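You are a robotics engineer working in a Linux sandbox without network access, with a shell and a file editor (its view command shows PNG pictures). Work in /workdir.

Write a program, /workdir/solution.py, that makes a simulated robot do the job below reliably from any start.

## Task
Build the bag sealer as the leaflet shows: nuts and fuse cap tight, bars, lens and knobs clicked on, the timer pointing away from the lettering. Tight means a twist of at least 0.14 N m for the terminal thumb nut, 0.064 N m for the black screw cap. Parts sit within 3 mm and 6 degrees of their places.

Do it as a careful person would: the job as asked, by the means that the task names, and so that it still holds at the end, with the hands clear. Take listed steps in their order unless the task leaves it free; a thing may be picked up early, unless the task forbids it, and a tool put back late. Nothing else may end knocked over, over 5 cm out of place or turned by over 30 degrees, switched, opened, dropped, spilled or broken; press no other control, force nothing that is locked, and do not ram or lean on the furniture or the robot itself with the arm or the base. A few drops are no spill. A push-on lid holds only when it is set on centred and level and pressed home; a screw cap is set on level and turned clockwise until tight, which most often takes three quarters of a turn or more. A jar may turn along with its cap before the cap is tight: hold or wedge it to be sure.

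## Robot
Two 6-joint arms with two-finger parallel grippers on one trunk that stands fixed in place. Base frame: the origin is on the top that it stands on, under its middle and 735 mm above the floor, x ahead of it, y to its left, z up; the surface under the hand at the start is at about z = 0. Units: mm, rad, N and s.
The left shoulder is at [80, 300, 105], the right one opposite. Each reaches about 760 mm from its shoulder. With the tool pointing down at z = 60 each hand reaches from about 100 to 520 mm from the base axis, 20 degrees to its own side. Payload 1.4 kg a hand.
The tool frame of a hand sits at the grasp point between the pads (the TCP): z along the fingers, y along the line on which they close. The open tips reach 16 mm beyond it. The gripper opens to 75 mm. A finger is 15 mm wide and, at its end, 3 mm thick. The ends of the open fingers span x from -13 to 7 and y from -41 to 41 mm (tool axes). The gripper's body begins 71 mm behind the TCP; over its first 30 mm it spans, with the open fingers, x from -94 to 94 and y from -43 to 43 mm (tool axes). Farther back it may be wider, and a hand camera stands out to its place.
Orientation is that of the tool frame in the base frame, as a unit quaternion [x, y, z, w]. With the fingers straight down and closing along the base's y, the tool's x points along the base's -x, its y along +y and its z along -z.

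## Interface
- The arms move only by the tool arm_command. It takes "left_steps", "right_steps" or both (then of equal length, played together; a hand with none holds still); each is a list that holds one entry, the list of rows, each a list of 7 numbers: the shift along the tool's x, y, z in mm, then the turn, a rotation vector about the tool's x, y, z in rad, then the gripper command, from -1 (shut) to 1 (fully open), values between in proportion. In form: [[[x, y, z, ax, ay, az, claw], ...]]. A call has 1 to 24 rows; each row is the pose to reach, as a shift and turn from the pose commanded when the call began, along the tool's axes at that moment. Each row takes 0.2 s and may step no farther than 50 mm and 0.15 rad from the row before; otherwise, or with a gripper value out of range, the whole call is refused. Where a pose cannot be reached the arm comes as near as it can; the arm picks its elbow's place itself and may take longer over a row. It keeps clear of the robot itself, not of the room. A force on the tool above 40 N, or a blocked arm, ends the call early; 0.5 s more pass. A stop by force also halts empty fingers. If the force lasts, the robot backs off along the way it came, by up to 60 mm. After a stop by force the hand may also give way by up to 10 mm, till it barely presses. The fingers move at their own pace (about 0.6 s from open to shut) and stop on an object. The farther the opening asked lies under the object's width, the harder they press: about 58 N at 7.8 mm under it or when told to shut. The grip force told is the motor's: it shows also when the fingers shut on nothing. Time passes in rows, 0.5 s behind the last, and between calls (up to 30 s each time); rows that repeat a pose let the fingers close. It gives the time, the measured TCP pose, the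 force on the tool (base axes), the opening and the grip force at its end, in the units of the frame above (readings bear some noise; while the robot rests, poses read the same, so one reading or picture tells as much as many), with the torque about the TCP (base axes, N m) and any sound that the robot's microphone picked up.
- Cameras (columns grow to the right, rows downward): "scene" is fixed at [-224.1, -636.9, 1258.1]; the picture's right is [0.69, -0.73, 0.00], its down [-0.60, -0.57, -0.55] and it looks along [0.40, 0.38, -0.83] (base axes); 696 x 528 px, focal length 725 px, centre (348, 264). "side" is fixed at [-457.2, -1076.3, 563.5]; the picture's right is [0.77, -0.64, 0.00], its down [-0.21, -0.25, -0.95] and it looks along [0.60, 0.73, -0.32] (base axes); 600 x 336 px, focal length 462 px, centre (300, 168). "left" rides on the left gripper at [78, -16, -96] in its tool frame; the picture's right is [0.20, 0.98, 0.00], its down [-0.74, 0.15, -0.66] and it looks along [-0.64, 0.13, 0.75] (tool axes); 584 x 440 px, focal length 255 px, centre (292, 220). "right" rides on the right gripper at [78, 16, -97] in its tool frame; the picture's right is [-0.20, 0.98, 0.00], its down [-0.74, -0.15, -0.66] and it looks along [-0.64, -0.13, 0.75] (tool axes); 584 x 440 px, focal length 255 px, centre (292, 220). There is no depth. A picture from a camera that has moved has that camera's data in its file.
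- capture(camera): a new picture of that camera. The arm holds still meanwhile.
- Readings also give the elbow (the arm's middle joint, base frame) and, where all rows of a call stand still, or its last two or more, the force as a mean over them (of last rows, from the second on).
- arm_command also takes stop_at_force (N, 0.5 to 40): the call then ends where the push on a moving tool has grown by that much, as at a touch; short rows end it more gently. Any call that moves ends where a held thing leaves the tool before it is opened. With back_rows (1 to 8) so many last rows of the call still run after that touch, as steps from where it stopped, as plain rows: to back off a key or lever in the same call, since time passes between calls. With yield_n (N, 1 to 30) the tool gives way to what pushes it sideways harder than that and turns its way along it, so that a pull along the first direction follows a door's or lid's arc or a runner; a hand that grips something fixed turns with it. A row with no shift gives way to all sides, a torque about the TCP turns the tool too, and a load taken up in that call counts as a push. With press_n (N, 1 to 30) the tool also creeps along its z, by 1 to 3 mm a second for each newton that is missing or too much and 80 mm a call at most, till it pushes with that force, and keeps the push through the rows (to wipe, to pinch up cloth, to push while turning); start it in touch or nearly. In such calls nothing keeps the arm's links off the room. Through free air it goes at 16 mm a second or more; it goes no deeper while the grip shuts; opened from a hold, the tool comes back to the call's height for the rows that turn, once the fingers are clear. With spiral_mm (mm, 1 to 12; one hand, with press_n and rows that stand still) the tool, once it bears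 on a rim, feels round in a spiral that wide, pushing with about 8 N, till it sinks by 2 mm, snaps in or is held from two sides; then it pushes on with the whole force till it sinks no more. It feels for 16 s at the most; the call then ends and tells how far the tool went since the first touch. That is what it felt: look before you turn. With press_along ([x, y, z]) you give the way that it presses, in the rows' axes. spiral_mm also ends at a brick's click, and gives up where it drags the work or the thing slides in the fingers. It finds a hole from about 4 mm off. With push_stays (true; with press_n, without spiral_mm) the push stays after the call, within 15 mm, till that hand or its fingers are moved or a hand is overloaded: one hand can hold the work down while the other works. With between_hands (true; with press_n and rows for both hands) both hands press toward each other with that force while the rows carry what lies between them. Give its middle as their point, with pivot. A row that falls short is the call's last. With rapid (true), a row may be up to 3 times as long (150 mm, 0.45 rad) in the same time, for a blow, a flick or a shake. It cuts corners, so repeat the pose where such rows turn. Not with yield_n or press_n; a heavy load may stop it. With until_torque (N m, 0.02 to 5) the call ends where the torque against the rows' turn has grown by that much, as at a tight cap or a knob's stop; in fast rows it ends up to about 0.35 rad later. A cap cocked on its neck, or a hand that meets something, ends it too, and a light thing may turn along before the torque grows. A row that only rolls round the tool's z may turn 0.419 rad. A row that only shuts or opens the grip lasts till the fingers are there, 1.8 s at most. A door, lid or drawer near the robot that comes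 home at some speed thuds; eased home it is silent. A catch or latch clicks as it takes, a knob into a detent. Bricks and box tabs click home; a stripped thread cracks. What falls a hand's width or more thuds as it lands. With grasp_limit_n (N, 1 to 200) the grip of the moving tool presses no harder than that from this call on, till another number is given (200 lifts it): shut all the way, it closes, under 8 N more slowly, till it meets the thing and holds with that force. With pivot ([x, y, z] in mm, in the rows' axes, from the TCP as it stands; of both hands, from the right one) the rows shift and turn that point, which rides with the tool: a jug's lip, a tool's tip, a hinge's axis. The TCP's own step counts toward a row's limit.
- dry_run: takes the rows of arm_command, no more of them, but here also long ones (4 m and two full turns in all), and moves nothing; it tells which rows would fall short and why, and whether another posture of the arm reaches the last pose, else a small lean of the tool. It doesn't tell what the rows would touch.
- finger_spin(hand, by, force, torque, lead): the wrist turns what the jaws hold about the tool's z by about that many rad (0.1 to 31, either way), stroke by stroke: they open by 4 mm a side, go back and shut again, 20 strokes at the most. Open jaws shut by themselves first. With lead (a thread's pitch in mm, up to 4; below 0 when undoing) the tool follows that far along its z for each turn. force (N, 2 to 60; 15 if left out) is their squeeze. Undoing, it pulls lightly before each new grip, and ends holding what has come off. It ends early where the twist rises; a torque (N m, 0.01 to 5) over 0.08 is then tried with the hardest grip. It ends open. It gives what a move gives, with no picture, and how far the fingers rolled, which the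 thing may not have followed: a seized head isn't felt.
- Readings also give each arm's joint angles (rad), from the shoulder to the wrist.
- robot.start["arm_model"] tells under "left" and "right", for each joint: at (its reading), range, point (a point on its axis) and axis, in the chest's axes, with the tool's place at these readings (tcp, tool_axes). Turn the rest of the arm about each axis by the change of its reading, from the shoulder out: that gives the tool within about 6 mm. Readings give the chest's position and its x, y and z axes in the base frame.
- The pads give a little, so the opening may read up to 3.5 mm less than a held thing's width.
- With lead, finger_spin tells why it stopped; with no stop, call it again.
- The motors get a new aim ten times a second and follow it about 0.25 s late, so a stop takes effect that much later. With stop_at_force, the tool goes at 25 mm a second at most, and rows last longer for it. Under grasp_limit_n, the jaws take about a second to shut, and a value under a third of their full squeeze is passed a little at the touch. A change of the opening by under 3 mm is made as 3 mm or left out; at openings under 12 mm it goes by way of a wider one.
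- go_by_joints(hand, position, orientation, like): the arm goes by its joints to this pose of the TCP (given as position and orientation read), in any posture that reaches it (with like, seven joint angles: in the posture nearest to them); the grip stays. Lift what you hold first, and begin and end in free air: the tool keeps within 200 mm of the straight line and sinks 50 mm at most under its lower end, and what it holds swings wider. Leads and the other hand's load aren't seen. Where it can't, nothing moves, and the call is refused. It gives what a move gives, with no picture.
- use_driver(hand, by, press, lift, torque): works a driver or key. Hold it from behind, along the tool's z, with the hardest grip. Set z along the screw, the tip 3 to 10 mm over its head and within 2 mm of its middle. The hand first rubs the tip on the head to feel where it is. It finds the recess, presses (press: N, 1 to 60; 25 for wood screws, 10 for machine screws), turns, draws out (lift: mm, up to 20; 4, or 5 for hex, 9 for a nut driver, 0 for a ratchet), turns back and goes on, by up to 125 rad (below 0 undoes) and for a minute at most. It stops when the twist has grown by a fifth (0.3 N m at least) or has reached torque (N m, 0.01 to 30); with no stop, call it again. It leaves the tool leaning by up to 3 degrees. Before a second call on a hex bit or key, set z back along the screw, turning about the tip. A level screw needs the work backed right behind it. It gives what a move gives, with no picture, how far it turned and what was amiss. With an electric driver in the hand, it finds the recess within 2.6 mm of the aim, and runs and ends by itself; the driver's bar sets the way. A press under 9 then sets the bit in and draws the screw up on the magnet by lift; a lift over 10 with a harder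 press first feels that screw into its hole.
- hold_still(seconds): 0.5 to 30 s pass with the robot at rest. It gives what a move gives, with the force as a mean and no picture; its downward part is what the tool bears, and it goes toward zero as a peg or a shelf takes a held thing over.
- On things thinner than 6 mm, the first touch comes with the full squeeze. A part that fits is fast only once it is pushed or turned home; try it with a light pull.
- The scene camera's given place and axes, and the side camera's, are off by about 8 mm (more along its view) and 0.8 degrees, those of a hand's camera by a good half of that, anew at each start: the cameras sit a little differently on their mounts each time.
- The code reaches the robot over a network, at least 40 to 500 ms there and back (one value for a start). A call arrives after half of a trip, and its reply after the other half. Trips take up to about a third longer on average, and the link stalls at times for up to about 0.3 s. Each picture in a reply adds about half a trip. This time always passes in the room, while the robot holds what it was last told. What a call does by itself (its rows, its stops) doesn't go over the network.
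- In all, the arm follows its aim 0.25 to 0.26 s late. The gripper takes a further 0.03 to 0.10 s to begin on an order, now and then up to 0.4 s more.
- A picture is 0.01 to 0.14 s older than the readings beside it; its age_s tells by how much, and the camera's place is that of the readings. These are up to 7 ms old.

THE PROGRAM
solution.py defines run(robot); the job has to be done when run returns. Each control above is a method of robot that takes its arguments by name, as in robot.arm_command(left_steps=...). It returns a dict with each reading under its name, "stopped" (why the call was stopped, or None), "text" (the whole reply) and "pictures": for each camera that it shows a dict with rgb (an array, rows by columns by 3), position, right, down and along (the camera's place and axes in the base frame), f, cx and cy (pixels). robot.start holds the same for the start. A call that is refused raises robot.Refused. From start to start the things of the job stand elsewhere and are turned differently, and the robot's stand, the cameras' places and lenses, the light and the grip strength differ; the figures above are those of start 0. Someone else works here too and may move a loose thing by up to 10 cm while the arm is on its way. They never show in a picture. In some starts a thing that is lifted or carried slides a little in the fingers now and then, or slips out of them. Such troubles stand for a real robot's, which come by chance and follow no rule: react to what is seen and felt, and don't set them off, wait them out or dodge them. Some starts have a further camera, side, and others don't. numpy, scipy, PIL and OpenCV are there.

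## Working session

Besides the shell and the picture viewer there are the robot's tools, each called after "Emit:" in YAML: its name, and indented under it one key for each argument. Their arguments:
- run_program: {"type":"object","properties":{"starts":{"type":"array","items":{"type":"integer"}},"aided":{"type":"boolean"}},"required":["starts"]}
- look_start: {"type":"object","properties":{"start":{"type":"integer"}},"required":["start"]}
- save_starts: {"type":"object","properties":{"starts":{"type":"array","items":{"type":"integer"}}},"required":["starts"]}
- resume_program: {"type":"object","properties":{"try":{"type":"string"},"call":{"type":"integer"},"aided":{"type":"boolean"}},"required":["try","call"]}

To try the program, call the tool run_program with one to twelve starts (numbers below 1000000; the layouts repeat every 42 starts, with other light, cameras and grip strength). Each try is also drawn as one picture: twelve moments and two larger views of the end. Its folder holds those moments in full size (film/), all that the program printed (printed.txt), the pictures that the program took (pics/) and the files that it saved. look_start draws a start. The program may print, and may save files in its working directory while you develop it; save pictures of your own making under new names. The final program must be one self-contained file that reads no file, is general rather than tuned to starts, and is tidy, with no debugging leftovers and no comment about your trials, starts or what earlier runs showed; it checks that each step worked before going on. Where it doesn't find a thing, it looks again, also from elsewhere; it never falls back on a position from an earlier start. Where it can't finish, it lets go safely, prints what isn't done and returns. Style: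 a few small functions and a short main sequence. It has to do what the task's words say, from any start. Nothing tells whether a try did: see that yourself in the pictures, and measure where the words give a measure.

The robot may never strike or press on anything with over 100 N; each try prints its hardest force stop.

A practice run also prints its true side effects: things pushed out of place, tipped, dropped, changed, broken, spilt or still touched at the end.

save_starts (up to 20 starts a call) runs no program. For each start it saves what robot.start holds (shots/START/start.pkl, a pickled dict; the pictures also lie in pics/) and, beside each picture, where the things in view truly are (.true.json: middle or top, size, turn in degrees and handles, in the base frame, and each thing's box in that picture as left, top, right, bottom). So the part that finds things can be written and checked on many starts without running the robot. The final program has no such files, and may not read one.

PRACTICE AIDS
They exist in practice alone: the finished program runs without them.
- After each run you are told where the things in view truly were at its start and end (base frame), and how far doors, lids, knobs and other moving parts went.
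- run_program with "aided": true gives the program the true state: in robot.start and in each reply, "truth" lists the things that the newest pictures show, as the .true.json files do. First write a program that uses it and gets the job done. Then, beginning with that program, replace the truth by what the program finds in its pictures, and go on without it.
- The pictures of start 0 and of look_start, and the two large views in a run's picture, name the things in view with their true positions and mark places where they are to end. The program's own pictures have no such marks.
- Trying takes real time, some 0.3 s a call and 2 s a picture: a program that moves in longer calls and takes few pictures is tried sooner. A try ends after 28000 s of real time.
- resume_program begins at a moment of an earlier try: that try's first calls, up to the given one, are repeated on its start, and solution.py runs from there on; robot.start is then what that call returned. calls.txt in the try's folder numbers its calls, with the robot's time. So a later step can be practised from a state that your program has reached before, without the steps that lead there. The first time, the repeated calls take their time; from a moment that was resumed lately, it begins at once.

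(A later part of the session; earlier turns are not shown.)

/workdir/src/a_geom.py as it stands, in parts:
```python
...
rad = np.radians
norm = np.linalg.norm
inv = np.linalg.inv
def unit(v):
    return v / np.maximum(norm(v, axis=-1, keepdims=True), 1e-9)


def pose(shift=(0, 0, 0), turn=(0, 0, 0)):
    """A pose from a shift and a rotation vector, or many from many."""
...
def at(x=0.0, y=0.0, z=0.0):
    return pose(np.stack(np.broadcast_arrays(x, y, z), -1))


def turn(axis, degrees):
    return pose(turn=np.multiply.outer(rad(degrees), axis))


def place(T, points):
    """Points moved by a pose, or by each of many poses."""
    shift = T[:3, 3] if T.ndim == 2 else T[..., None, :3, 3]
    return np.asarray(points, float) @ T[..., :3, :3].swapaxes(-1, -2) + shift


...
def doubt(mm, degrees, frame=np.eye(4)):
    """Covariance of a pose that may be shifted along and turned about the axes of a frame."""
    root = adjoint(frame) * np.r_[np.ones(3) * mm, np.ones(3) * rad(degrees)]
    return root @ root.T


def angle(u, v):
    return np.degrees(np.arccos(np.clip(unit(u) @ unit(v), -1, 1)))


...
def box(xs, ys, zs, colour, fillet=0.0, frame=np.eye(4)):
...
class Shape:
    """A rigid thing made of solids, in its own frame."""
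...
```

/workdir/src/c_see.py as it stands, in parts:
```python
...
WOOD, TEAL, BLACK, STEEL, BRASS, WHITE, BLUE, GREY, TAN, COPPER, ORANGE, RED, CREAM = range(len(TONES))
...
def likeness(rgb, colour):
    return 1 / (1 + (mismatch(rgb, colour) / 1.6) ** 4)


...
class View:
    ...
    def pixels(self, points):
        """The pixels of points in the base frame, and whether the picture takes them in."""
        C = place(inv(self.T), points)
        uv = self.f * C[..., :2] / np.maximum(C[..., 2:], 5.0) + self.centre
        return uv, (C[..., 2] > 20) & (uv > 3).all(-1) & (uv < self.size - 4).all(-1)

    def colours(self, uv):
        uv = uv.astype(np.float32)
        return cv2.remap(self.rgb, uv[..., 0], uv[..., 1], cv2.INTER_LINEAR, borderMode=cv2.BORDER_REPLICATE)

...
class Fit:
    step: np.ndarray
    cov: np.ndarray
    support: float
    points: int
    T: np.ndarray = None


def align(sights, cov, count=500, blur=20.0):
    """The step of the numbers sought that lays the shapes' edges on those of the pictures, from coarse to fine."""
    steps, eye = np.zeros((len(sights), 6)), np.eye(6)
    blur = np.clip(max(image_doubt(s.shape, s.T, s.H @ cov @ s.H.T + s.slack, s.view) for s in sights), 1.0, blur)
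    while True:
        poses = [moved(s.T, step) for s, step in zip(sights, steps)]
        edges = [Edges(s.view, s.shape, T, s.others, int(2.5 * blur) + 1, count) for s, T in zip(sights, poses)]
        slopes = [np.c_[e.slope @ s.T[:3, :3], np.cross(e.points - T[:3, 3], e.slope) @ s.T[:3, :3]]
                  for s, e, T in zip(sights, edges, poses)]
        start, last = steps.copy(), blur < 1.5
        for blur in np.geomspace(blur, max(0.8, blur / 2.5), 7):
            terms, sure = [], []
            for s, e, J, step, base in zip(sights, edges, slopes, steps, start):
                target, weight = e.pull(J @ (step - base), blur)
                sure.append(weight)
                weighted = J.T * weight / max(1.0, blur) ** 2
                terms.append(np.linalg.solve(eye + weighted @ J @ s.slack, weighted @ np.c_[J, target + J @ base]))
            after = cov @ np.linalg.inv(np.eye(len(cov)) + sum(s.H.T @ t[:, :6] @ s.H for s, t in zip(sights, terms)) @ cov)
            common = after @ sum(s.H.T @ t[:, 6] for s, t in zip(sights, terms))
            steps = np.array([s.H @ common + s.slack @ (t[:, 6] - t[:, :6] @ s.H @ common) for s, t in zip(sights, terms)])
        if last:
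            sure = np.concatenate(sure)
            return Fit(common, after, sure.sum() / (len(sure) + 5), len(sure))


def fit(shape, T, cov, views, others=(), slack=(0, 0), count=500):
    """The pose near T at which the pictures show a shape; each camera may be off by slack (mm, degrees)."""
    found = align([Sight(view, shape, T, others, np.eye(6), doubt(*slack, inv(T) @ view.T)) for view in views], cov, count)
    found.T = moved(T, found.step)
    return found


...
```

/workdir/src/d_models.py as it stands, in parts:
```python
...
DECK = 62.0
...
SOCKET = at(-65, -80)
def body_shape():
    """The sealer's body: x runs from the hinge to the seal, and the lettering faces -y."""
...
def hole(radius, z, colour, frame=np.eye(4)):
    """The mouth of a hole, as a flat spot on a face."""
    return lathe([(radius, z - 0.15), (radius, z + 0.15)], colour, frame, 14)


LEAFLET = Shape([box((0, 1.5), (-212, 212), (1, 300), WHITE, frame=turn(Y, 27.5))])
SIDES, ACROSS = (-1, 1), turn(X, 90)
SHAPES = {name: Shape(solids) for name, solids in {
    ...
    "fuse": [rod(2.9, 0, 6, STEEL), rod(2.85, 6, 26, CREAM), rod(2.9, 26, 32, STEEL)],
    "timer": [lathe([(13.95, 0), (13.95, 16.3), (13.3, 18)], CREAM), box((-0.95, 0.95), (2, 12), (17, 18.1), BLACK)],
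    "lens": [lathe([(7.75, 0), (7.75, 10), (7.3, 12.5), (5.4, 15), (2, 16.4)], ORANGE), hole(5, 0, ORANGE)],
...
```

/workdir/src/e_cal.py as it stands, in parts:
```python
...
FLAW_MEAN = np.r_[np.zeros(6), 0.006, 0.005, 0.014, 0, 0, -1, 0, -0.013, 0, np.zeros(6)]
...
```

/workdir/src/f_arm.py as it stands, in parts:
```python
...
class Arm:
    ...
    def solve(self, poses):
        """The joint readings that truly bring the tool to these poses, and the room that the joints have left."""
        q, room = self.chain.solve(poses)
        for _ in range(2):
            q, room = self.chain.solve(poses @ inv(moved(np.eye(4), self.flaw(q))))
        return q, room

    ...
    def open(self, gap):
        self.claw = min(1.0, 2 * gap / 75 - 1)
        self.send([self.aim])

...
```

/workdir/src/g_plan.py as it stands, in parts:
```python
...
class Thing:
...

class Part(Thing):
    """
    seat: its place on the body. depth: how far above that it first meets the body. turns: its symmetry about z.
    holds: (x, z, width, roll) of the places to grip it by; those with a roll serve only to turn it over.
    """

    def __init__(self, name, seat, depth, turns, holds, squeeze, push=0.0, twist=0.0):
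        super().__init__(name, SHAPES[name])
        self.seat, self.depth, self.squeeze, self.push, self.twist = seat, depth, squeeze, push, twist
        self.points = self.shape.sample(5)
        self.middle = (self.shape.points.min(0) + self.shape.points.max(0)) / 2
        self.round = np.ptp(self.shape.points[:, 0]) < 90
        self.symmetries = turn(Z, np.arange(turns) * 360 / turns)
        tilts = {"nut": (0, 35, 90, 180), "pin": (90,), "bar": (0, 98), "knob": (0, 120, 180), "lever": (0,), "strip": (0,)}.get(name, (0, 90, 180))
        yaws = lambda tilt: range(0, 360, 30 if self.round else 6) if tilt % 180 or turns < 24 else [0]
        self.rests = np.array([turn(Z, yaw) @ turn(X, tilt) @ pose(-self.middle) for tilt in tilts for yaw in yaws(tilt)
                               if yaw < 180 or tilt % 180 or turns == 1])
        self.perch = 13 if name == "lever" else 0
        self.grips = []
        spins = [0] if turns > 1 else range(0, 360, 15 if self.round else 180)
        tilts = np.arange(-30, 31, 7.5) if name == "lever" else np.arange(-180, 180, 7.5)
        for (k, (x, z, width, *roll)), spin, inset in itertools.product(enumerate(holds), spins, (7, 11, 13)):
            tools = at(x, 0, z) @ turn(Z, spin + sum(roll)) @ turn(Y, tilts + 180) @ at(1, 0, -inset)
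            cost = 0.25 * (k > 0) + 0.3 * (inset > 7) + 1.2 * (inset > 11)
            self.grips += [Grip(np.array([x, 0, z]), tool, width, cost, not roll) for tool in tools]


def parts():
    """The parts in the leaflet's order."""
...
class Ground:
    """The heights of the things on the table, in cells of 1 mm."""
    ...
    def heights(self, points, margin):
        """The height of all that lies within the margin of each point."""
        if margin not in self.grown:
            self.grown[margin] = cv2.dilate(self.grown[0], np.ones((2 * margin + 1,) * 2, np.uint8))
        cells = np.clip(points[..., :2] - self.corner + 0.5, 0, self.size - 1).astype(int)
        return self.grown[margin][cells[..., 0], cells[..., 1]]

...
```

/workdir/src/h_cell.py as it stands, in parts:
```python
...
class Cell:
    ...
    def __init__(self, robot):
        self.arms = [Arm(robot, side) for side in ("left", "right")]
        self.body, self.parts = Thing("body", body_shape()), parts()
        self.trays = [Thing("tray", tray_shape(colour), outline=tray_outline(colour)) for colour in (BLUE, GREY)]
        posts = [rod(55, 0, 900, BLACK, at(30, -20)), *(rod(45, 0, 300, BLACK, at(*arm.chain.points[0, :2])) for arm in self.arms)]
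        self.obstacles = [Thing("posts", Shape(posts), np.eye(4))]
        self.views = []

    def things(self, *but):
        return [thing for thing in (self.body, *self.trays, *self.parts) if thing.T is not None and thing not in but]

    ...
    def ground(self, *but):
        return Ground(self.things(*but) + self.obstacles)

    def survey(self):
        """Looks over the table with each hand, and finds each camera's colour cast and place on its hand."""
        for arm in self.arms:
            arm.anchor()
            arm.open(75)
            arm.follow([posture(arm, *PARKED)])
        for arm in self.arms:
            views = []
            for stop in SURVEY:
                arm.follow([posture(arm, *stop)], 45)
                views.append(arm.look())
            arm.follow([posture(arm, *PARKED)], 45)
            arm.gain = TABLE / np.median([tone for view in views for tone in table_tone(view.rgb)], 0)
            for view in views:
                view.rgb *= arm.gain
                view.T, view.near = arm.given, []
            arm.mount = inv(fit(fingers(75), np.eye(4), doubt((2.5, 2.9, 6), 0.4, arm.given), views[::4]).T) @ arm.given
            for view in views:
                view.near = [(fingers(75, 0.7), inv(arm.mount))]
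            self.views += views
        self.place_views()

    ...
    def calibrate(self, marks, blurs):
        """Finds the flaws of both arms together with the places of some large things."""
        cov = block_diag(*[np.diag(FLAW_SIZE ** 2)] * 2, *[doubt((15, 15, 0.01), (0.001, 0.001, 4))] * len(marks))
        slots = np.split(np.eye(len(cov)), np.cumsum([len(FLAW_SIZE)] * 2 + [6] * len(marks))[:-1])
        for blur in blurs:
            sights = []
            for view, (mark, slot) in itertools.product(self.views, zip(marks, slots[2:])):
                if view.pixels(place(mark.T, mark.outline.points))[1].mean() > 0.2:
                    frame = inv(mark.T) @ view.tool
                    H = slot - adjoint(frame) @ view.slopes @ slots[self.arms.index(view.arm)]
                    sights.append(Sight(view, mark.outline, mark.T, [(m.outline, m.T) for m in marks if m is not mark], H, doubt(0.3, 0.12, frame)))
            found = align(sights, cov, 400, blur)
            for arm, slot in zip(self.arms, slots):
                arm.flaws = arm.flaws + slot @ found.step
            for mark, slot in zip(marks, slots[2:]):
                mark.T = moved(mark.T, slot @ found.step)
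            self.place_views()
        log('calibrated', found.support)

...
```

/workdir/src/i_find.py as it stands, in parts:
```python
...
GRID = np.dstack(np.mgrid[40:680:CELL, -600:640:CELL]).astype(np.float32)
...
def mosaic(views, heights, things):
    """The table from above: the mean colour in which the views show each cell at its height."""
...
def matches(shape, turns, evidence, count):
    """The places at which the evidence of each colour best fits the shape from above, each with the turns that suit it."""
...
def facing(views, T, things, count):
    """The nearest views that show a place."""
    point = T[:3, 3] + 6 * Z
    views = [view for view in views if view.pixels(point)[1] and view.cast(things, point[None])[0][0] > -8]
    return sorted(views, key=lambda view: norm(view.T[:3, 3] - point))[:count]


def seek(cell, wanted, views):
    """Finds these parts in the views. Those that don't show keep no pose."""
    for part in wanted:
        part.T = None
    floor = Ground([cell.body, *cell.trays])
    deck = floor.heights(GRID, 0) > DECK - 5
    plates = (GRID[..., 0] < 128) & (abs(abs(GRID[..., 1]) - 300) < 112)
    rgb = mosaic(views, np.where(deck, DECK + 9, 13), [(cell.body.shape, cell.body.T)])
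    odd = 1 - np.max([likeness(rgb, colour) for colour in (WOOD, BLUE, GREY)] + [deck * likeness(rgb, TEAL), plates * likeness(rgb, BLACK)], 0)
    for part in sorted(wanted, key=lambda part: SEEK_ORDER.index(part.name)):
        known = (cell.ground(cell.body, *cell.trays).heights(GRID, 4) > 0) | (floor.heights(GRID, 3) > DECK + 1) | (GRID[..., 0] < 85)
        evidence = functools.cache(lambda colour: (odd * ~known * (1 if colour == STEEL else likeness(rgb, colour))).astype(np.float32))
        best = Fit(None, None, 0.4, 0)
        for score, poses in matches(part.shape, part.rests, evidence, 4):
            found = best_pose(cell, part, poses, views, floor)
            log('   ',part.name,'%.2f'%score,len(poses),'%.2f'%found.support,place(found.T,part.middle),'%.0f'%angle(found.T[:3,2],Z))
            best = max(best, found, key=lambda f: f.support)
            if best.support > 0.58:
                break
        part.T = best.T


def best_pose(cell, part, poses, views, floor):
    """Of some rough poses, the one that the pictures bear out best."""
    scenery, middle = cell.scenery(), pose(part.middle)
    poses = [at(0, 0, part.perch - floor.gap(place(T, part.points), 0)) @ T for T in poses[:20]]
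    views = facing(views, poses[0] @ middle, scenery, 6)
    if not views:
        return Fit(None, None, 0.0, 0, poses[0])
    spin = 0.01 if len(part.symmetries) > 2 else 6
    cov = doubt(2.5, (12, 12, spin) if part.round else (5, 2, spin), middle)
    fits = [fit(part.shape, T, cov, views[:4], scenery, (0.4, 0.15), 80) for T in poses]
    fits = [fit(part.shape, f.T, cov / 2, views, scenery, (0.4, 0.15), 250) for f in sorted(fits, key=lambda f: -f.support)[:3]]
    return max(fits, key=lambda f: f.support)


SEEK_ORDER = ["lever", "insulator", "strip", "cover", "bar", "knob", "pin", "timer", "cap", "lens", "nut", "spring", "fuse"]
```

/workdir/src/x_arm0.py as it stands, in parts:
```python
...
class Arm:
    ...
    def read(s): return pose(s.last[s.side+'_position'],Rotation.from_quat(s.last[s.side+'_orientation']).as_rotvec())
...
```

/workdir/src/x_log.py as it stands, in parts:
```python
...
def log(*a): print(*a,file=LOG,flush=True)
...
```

```bash
cd /workdir && python3 - <<'E'
s=open('/workdir/src/c_see.py').read()
s=s.replace('''def align(sights, cov, count=500, blur=20.0):
    """The step of the numbers sought that lays the shapes' edges on those of the pictures, from coarse to fine."""''','''def align(sights, cov, count=500, blur=20.0, mean=None):
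    """The step of the numbers sought that lays the shapes' edges on those of the pictures, from coarse to fine."""
    mean = np.zeros(len(cov)) if mean is None else mean''')
s=s.replace('''            after = cov @ np.linalg.inv(np.eye(len(cov)) + sum(s.H.T @ t[:, :6] @ s.H for s, t in zip(sights, terms)) @ cov)
            common = after @ sum(s.H.T @ t[:, 6] for s, t in zip(sights, terms))
''','''            common = np.linalg.solve(np.eye(len(cov)) + cov @ sum(s.H.T @ t[:, :6] @ s.H for s, t in zip(sights, terms)),
                                     mean + cov @ sum(s.H.T @ t[:, 6] for s, t in zip(sights, terms)))
''')
s=s.replace('''            sure = np.concatenate(sure)
            return Fit(common, after, sure.sum() / (len(sure) + 5), len(sure))''','''            support = lambda weights: weights.sum() / (len(weights) + 5)
            return Fit(common, support(np.concatenate(sure)), steps, [support(weights) for weights in sure])''')
s=s.replace('''    step: np.ndarray
    cov: np.ndarray
    support: float
    points: int
    T: np.ndarray = None
''','''    """The step found and the share of edge points that bear it out: for all sights together, and for each."""
    step: np.ndarray
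    support: float
    steps: np.ndarray = None
    supports: list = None
    T: np.ndarray = None
''')
open('/workdir/src/c_see.py','w').write(s)
s=open('/workdir/src/h_cell.py').read()
s=s.replace("found = align(sights, cov, 400, blur)","found = align(sights, cov, 400, blur, sum((FLAW_MEAN - arm.flaws) @ slot for arm, slot in zip(self.arms, slots)))").replace("doubt(0.3, 0.12, frame)","doubt(0.5, 0.2, frame)")
s=s.replace('''    def survey(self):''','''    def level(self, points):
        """The height of the table, the tray or the body's deck under each point."""
        within = lambda thing, *half: (abs(place(inv(thing.T), points)[..., :2]) < half).all(-1)
        return np.maximum(DECK * within(self.body, 175, 55), 6 * (within(self.trays[0], 103, 118) | within(self.trays[1], 103, 118)))

    def survey(self):''')
open('/workdir/src/h_cell.py','w').write(s)
s=open('/workdir/src/d_models.py').read()
s=s.replace('''SIDES, ACROSS =''','''REST = Shape([box((15, 215), (-25, 25), (-26, -7), TAN)])
SIDES, ACROSS =''')
s=s.replace('''box((-0.95, 0.95), (2, 12), (17, 18.1), BLACK)]''','''box((-0.95, 0.95), (2, 12), (17, 18.1), BLACK), hole(4, 0, CREAM)]''')
open('/workdir/src/d_models.py','w').write(s)
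s=open('/workdir/src/g_plan.py').read()
a=s.index('        tilts = {"nut"'); b=s.index('        self.grips = []')
s=s[:a]+'''        self.rests = RESTS.get(name, (0, 90, 180))
        self.perches = {"lever": (13, 0), "strip": (9, 0)}.get(name, (0,))
        self.steady = False
'''+s[b:]
s=s.replace('''class Part(Thing):''','''RESTS = {"insulator": (0, 90), "strip": (0,), "bar": (0, 98), "spring": (0, 90), "fuse": (0, 90), "lever": (0,), "pin": (90,), "knob": (0, 120, 180)}


class Part(Thing):''')
open('/workdir/src/g_plan.py','w').write(s)
s=open('/workdir/src/i_find.py').read()
a=s.index('def seek(')
s=s[:a]+'''def seek(cell, wanted, views):
    """Finds these parts in the views. Those that don't show are left without a pose."""
    for part in wanted:
        part.T = None
    level = cell.level(np.dstack([GRID, GRID[..., 0]]))
    plates = (GRID[..., 0] < 128) & (abs(abs(GRID[..., 1]) - 300) < 112)
    raised = Ground([cell.body]).heights(GRID, 4) > np.maximum(level + 1, DECK - 5)

    @functools.cache
    def evidence(height, colour):
        rgb = layer(height)
        plain = [likeness(rgb, tone) for tone in (WOOD, BLUE, GREY)] + [(level > 6) * likeness(rgb, TEAL), plates * likeness(rgb, BLACK)]
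        return np.float32((1 - np.max(plain, 0)) * likeness(rgb, colour) * ~raised)

    layer = functools.cache(lambda height: mosaic(views, np.maximum(level - 6, 0) + height, [(cell.body.shape, cell.body.T)]))
    for part in sorted(wanted, key=lambda part: SEEK_ORDER.index(part.name)):
        free = cell.ground(cell.body, *cell.trays).heights(GRID, 4) == 0
        height = 30 if part.name in ("lever", "spring", "knob") else 13
        spots = list(matches(part.shape, lying(part), lambda colour: evidence(height, colour) * free, 4))
        if part.name == "fuse":
            spots.insert(0, (0.5, [cell.trays[1].T @ SOCKET @ pose(-part.middle)]))
        best = 0.42
        for score, poses in spots:
            found = best_pose(cell, part, poses, views)
            log('   ',part.name,'%.2f'%score,len(poses),'%.2f'%found.support,place(found.T,part.middle),'%.0f'%angle(found.T[:3,2],Z))
            if found.support > best:
                best, part.T = found.support, found.T
            if best > 0.62:
                break
        if part.T is not None:
            settle_down(cell, part, facing(views, part.T @ pose(part.middle), cell.scenery(part), 6))
            if part.name == "lever" and cell.rest.T is None:
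                cell.rest.T = part.T


def lying(part):
    """The ways in which a part may lie, about its middle."""
    tilts = part.rests + (35,) * (part.name == "nut")
    yaws = lambda tilt: range(0, 360, 30) if part.round and tilt % 180 else [0] if part.round else range(0, 360, 6)
    return [turn(Z, yaw) @ turn(X, tilt) @ pose(-part.middle) for tilt in tilts for yaw in yaws(tilt)
            if yaw < 180 or tilt % 180 or part.name == "lever"]


def best_pose(cell, part, poses, views):
    """Of some rough poses, the one that the pictures bear out best."""
    scenery, middle = cell.scenery(), pose(part.middle)
    level = cell.level(place(poses[0], part.middle)) + part.perches[0]
    poses = [at(0, 0, level - place(T, part.points)[:, 2].min()) @ T for T in poses[:26]]
    views = facing(views, poses[0] @ middle, scenery, 6)
    if not views:
        return Fit(None, 0.0, T=poses[0])
    cov = doubt((2.5, 2.5, 2) if part.round else (8, 2.5, 2.5), (10, 10, 0.01) if part.round else (4, 1.5, 4), middle)
    fits = [fit(part.shape, T, cov, views[:4], scenery, (0.4, 0.15), 80 if part.round else 200) for T in poses]
    fits = [fit(part.shape, f.T, cov / 2, views, scenery, (0.4, 0.15), 300) for f in sorted(fits, key=lambda f: -f.support)[:3]]
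    return max(fits, key=lambda f: f.support - 0.04 * (abs(angle(f.T[:3, 2], Z) - part.rests[0]) > 20))


def settle_down(cell, part, views):
    """Tells which way a cap or the timer points, and lays the part exactly on what is under it unless it leans."""
    if part.name == "cap" and bore_shows(views, part.T @ FLIP) > bore_shows(views, part.T):
        part.T = part.T @ FLIP
    if part.name == "timer":
        turned = part.T @ turn(Z, np.arange(0, 360, 3))
        part.T = min(turned, key=lambda T: shade(views, T, [(0, y, 18) for y in range(4, 12)], Z))
    if len(part.symmetries) > 2:
        part.T = part.T @ turn(Z, np.degrees(np.arctan2(part.T[2, 1], part.T[2, 0])))
    up, centre = part.T[2, :3], place(part.T, part.middle)
    stable = [np.array([np.sin(rad(tilt)), 0, np.cos(rad(tilt))])[[0, 1, 2] if part.round else [1, 0, 2]] * [1, side, 1]
              for tilt in part.rests for side in SIDES]
    rest = max(stable, key=lambda rest: rest @ up)
    T = pose(centre, np.cross(part.T[:3, :3] @ rest, Z)) @ pose(-centre) @ part.T
    over = place(T, part.shape.points)[:, 2].min() - cell.level(centre)
    T = at(0, 0, min(np.subtract(part.perches, over), key=abs)) @ T
    free, flat = (fit(part.shape, U, doubt(*size, inv(U) @ pose(centre)), views, cell.scenery(part), (1.0, 0.3), 300)
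                  for U, size in ((part.T, (1, 1)), (T, ((2, 2, 0.01), (0.01, 0.01, 1)))))
    part.steady = angle(rest, up) < 7 and norm(T[:3, 3] - part.T[:3, 3]) < 5 and flat.support > free.support - 0.05
    log('      down',part.name,part.steady,'%.1f %.1f  %.2f %.2f'%(angle(rest,up),norm(T[:3, 3] - part.T[:3, 3]),free.support,flat.support))
    part.T = flat.T if part.steady else free.T


def shade(views, T, points, normal):
    """The mean log brightness of some points of a face, over the views that it faces."""
    points, normal = place(T, points), T[:3, :3] @ normal
    weights = np.array([max(0, unit(view.T[:3, 3] - points[0]) @ normal - 0.25) / norm(view.T[:3, 3] - points[0]) ** 2 for view in views])
    return weights @ [np.log(view.colours(view.pixels(points)[0][None]).mean() + 5) for view in views] / (weights.sum() + 1e-7)


def bore_shows(views, T):
    """How much darker than its rim the middle of a cap's lower end is, less what a bore would give at least."""
    ring = np.array([(np.cos(a), np.sin(a), 0) for a in np.arange(12) * np.pi / 6])
    seen = shade(views, T, 9.5 * ring, -Z)
    return (seen - shade(views, T, 3.5 * ring, -Z) - 0.15) * (seen > 0)


FLIP = at(0, 0, 29.9) @ turn(X, 180)
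SEEK_ORDER = ["lever", "insulator", "strip", "cover", "bar", "knob", "pin", "timer", "cap", "lens", "nut", "spring", "fuse"]
'''
s=s.replace("    if part.name == \"cap\" and","    if part.name=='cap': log('      bore',bore_shows(views, part.T),bore_shows(views, part.T @ FLIP))\n    if part.name == \"cap\" and")
open('/workdir/src/i_find.py','w').write(s)
s=open('/workdir/src/h_cell.py').read()
s=s.replace('''        self.body, self.parts = Thing("body", body_shape()), parts()''','''        self.body, self.rest, self.parts = Thing("body", body_shape()), Thing("rest", REST), parts()''').replace("(self.body, *self.trays, *self.parts) if","(self.body, *self.trays, self.rest, *self.parts) if")
open('/workdir/src/h_cell.py','w').write(s)
E
(python3 tmp/det1.py 1 3 7 9 > tmp/o1.txt 2>&1 &  python3 tmp/det1.py 12 2 10 16 > tmp/o2.txt 2>&1; wait); cat tmp/o1.txt tmp/o2.txt | grep -E "RES|BODY|TIME|bore|False|Error|line|    (fuse|spring|lever)" | cut -c1-150
```

```text
    lever 0.51 2 0.75 [409.63 112.69  29.63] 0
      down bar False 0.5 0.5  0.71 0.64
      down bar False 0.3 0.1  0.69 0.62
      down pin False 14.2 2.6  0.65 0.57
      bore -0.0 0.3836049040191546
  File "/workdir/tmp/det1.py", line 22, in <module>
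    t0=time.time(); c,V=old_cell(s); find_furniture(c); t1=time.time(); seek(c,c.parts,c.views); print('TIME',s,t1-t0,time.time()-t1); report(c,truth_
  File "/workdir/src/i_find.py", line 127, in seek
  File "/workdir/src/i_find.py", line 171, in settle_down
  File "/workdir/src/i_find.py", line 171, in <genexpr>
  File "/workdir/src/c_see.py", line 190, in fit
  File "/workdir/src/c_see.py", line 166, in align
ValueError: max() iterable argument is empty
    lever 0.53 1 0.76 [424.62 139.33  29.55] 0
      down bar False 0.2 1.1  0.65 0.57
      down knob False 0.9 5.1  0.67 0.67
      down timer False 6.0 1.7  0.64 0.57
      bore 0.7319290706738745 -0.0
    spring 0.61 3 0.24 [  57.28 -184.41   20.7 ] 94
    spring 0.58 3 0.18 [  36.86 -179.78   19.88] 16
    spring 0.56 3 0.28 [479.78 148.59  15.94] 94
    spring 0.55 3 0.12 [467.38 171.64  16.79] 9
    fuse 0.50 1 0.45 [ 249.32 -158.45   20.52] 7
    fuse 0.66 3 0.39 [478.99 142.27   8.59] 85
    fuse 0.65 3 0.37 [476.65  11.32  10.4 ] 92
    fuse 0.64 3 0.38 [479.37 172.87   8.28] 91
    fuse 0.64 3 0.37 [477.25  -6.11   9.6 ] 92
      down fuse False 7.1 2.4  0.46 0.44
TIME 12 15.130521297454834 41.87871742248535
BODY [-11.45  -5.45] yaw -0.1 trays [-90, -90]
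RES spring NOT FOUND [[212.0, 321.0, 21.0]]
RES fuse [-1.28 -2.09 -1.5 ] tilt 7/0 dyaw -10
RES timer [-0.76 -1.26 -1.  ] tilt 6/0 dyaw 9
RES pin [-0.04 -1.93 -6.23] tilt 0/0 dyaw 71
RES knob [ 0.37 -2.63 -5.43] tilt 1/0 dyaw -23
    lever 0.47 1 0.75 [440.28 -24.44  29.97] 0
      down bar False 7.1 16.9  0.73 0.34
      bore -0.0 0.03810355903789278
      down nut False 25.4 3.4  0.74 0.59
    spring 0.55 4 0.35 [ 512.81 -211.73   15.65] 112
    spring 0.53 5 0.39 [519.23 178.31  24.06] 28
    spring 0.50 1 0.26 [ 105.36 -216.1    21.14] 20
    spring 0.49 1 0.28 [246.62 143.98  18.12] 28
    fuse 0.50 1 0.63 [ 294.82 -292.83   21.76] 3
TIME 2 14.906535387039185 35.52935433387756
BODY [11.21 -1.59] yaw 0.1 trays [-90, -90]
RES bar [ 5.49 -4.63 -9.1 ] tilt 7/98 dyaw -1
RES spring NOT FOUND [[259.0, 236.0, 27.0]]
    lever 0.47 1 0.66 [391.05 -27.63  25.08] 5
      bore -0.0 -0.1274795722900249
      down nut False 26.1 3.7  0.70 0.52
    spring 0.54 2 0.23 [ 480.51 -164.08   19.23] 92
    spring 0.53 3 0.19 [ 476.39 -251.1    13.13] 14
    spring 0.53 1 0.15 [  89.79 -180.33   18.99] 20
    spring 0.53 2 0.34 [488.94 138.44   8.19] 95
    fuse 0.50 1 0.56 [ 245.91 -289.47   20.24] 2
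    fuse 0.64 3 0.38 [484.37 -71.16  10.99] 93
    fuse 0.62 1 0.21 [ 426.74 -316.59   20.97] 3
    fuse 0.62 3 0.38 [486.5  -22.54  10.94] 96
    fuse 0.61 3 0.40 [491.9   69.37   9.06] 90
TIME 10 15.85376763343811 33.621410846710205
BODY [ 0.99 -6.26] yaw -1.1 trays [-91, -90]
RES nut [ 7.09 -0.13 -0.38] tilt 26/28 dyaw -19
RES spring NOT FOUND [[206.0, 234.0, 21.0]]
RES lens [-3.71 -5.17  0.28] tilt 0/180 dyaw -61
    lever 0.50 1 0.75 [443.14  95.7   29.77] 1
      down bar False 0.4 0.2  0.66 0.56
      bore -0.0 -0.02851826379442332
    spring 0.66 4 0.22 [ 72.29 180.31  18.98] 91
    spring 0.56 1 0.16 [  86.27 -179.11   19.3 ] 14
    spring 0.56 4 0.26 [ 528.42 -120.61   14.66] 72
    spring 0.53 4 0.20 [515.97 261.8   10.14] 85
    fuse 0.50 1 0.63 [ 269.41 -236.04   20.56] 2
TIME 16 15.052085638046265 39.14842867851257
BODY [-4.02  2.84] yaw 0.1 trays [-90, -81]
RES spring NOT FOUND [[118.0, 243.0, 21.0]]
```

```bash
cd /workdir && ls && wc -l src/* && cat mk.sh lg.sh
```

```text
__pycache__
dev.py
kin.py
lg.sh
mk.sh
mont.py
pics
runs
shots
sn.py
solution.py
src
start0
tmp
  145 src/a_geom.py
   62 src/b_kin.py
  204 src/c_see.py
   93 src/d_models.py
   42 src/e1.py
   10 src/e2.py
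   27 src/e3.py
   36 src/e4.py
   15 src/e_cal.py
  149 src/f_arm.py
  140 src/g_plan.py
  128 src/h_cell.py
  193 src/i_find.py
   68 src/j_move.py
   25 src/x_arm0.py
   56 src/x_core.py
   53 src/x_dev.py
   20 src/x_filter.py
   12 src/x_log.py
   34 src/x_truth.py
   94 src/x_vis0.py
 1606 total
#!/bin/bash
cd /workdir/src; f=""; for n in a_geom b_kin c_see d_models e_cal f_arm g_plan h_cell i_find j_move x_log x_truth "$@"; do [ -f $n.py ] && f="$f $n.py"; done; cat $f > ../solution.py; python3 -m py_compile ../solution.py
#!/bin/bash
# lg.sh run start from-pattern nlines [exclude]
sed -E "s/\|? ?(left|right) joints allow[^|]*//" /workdir/runs/$1_start$2/log.txt | grep -v '^ *>> *$' | grep -vE "${5:-XXXX}" | sed -n "/$3/,\$p" | head -${4:-40} | cut -c1-200
```

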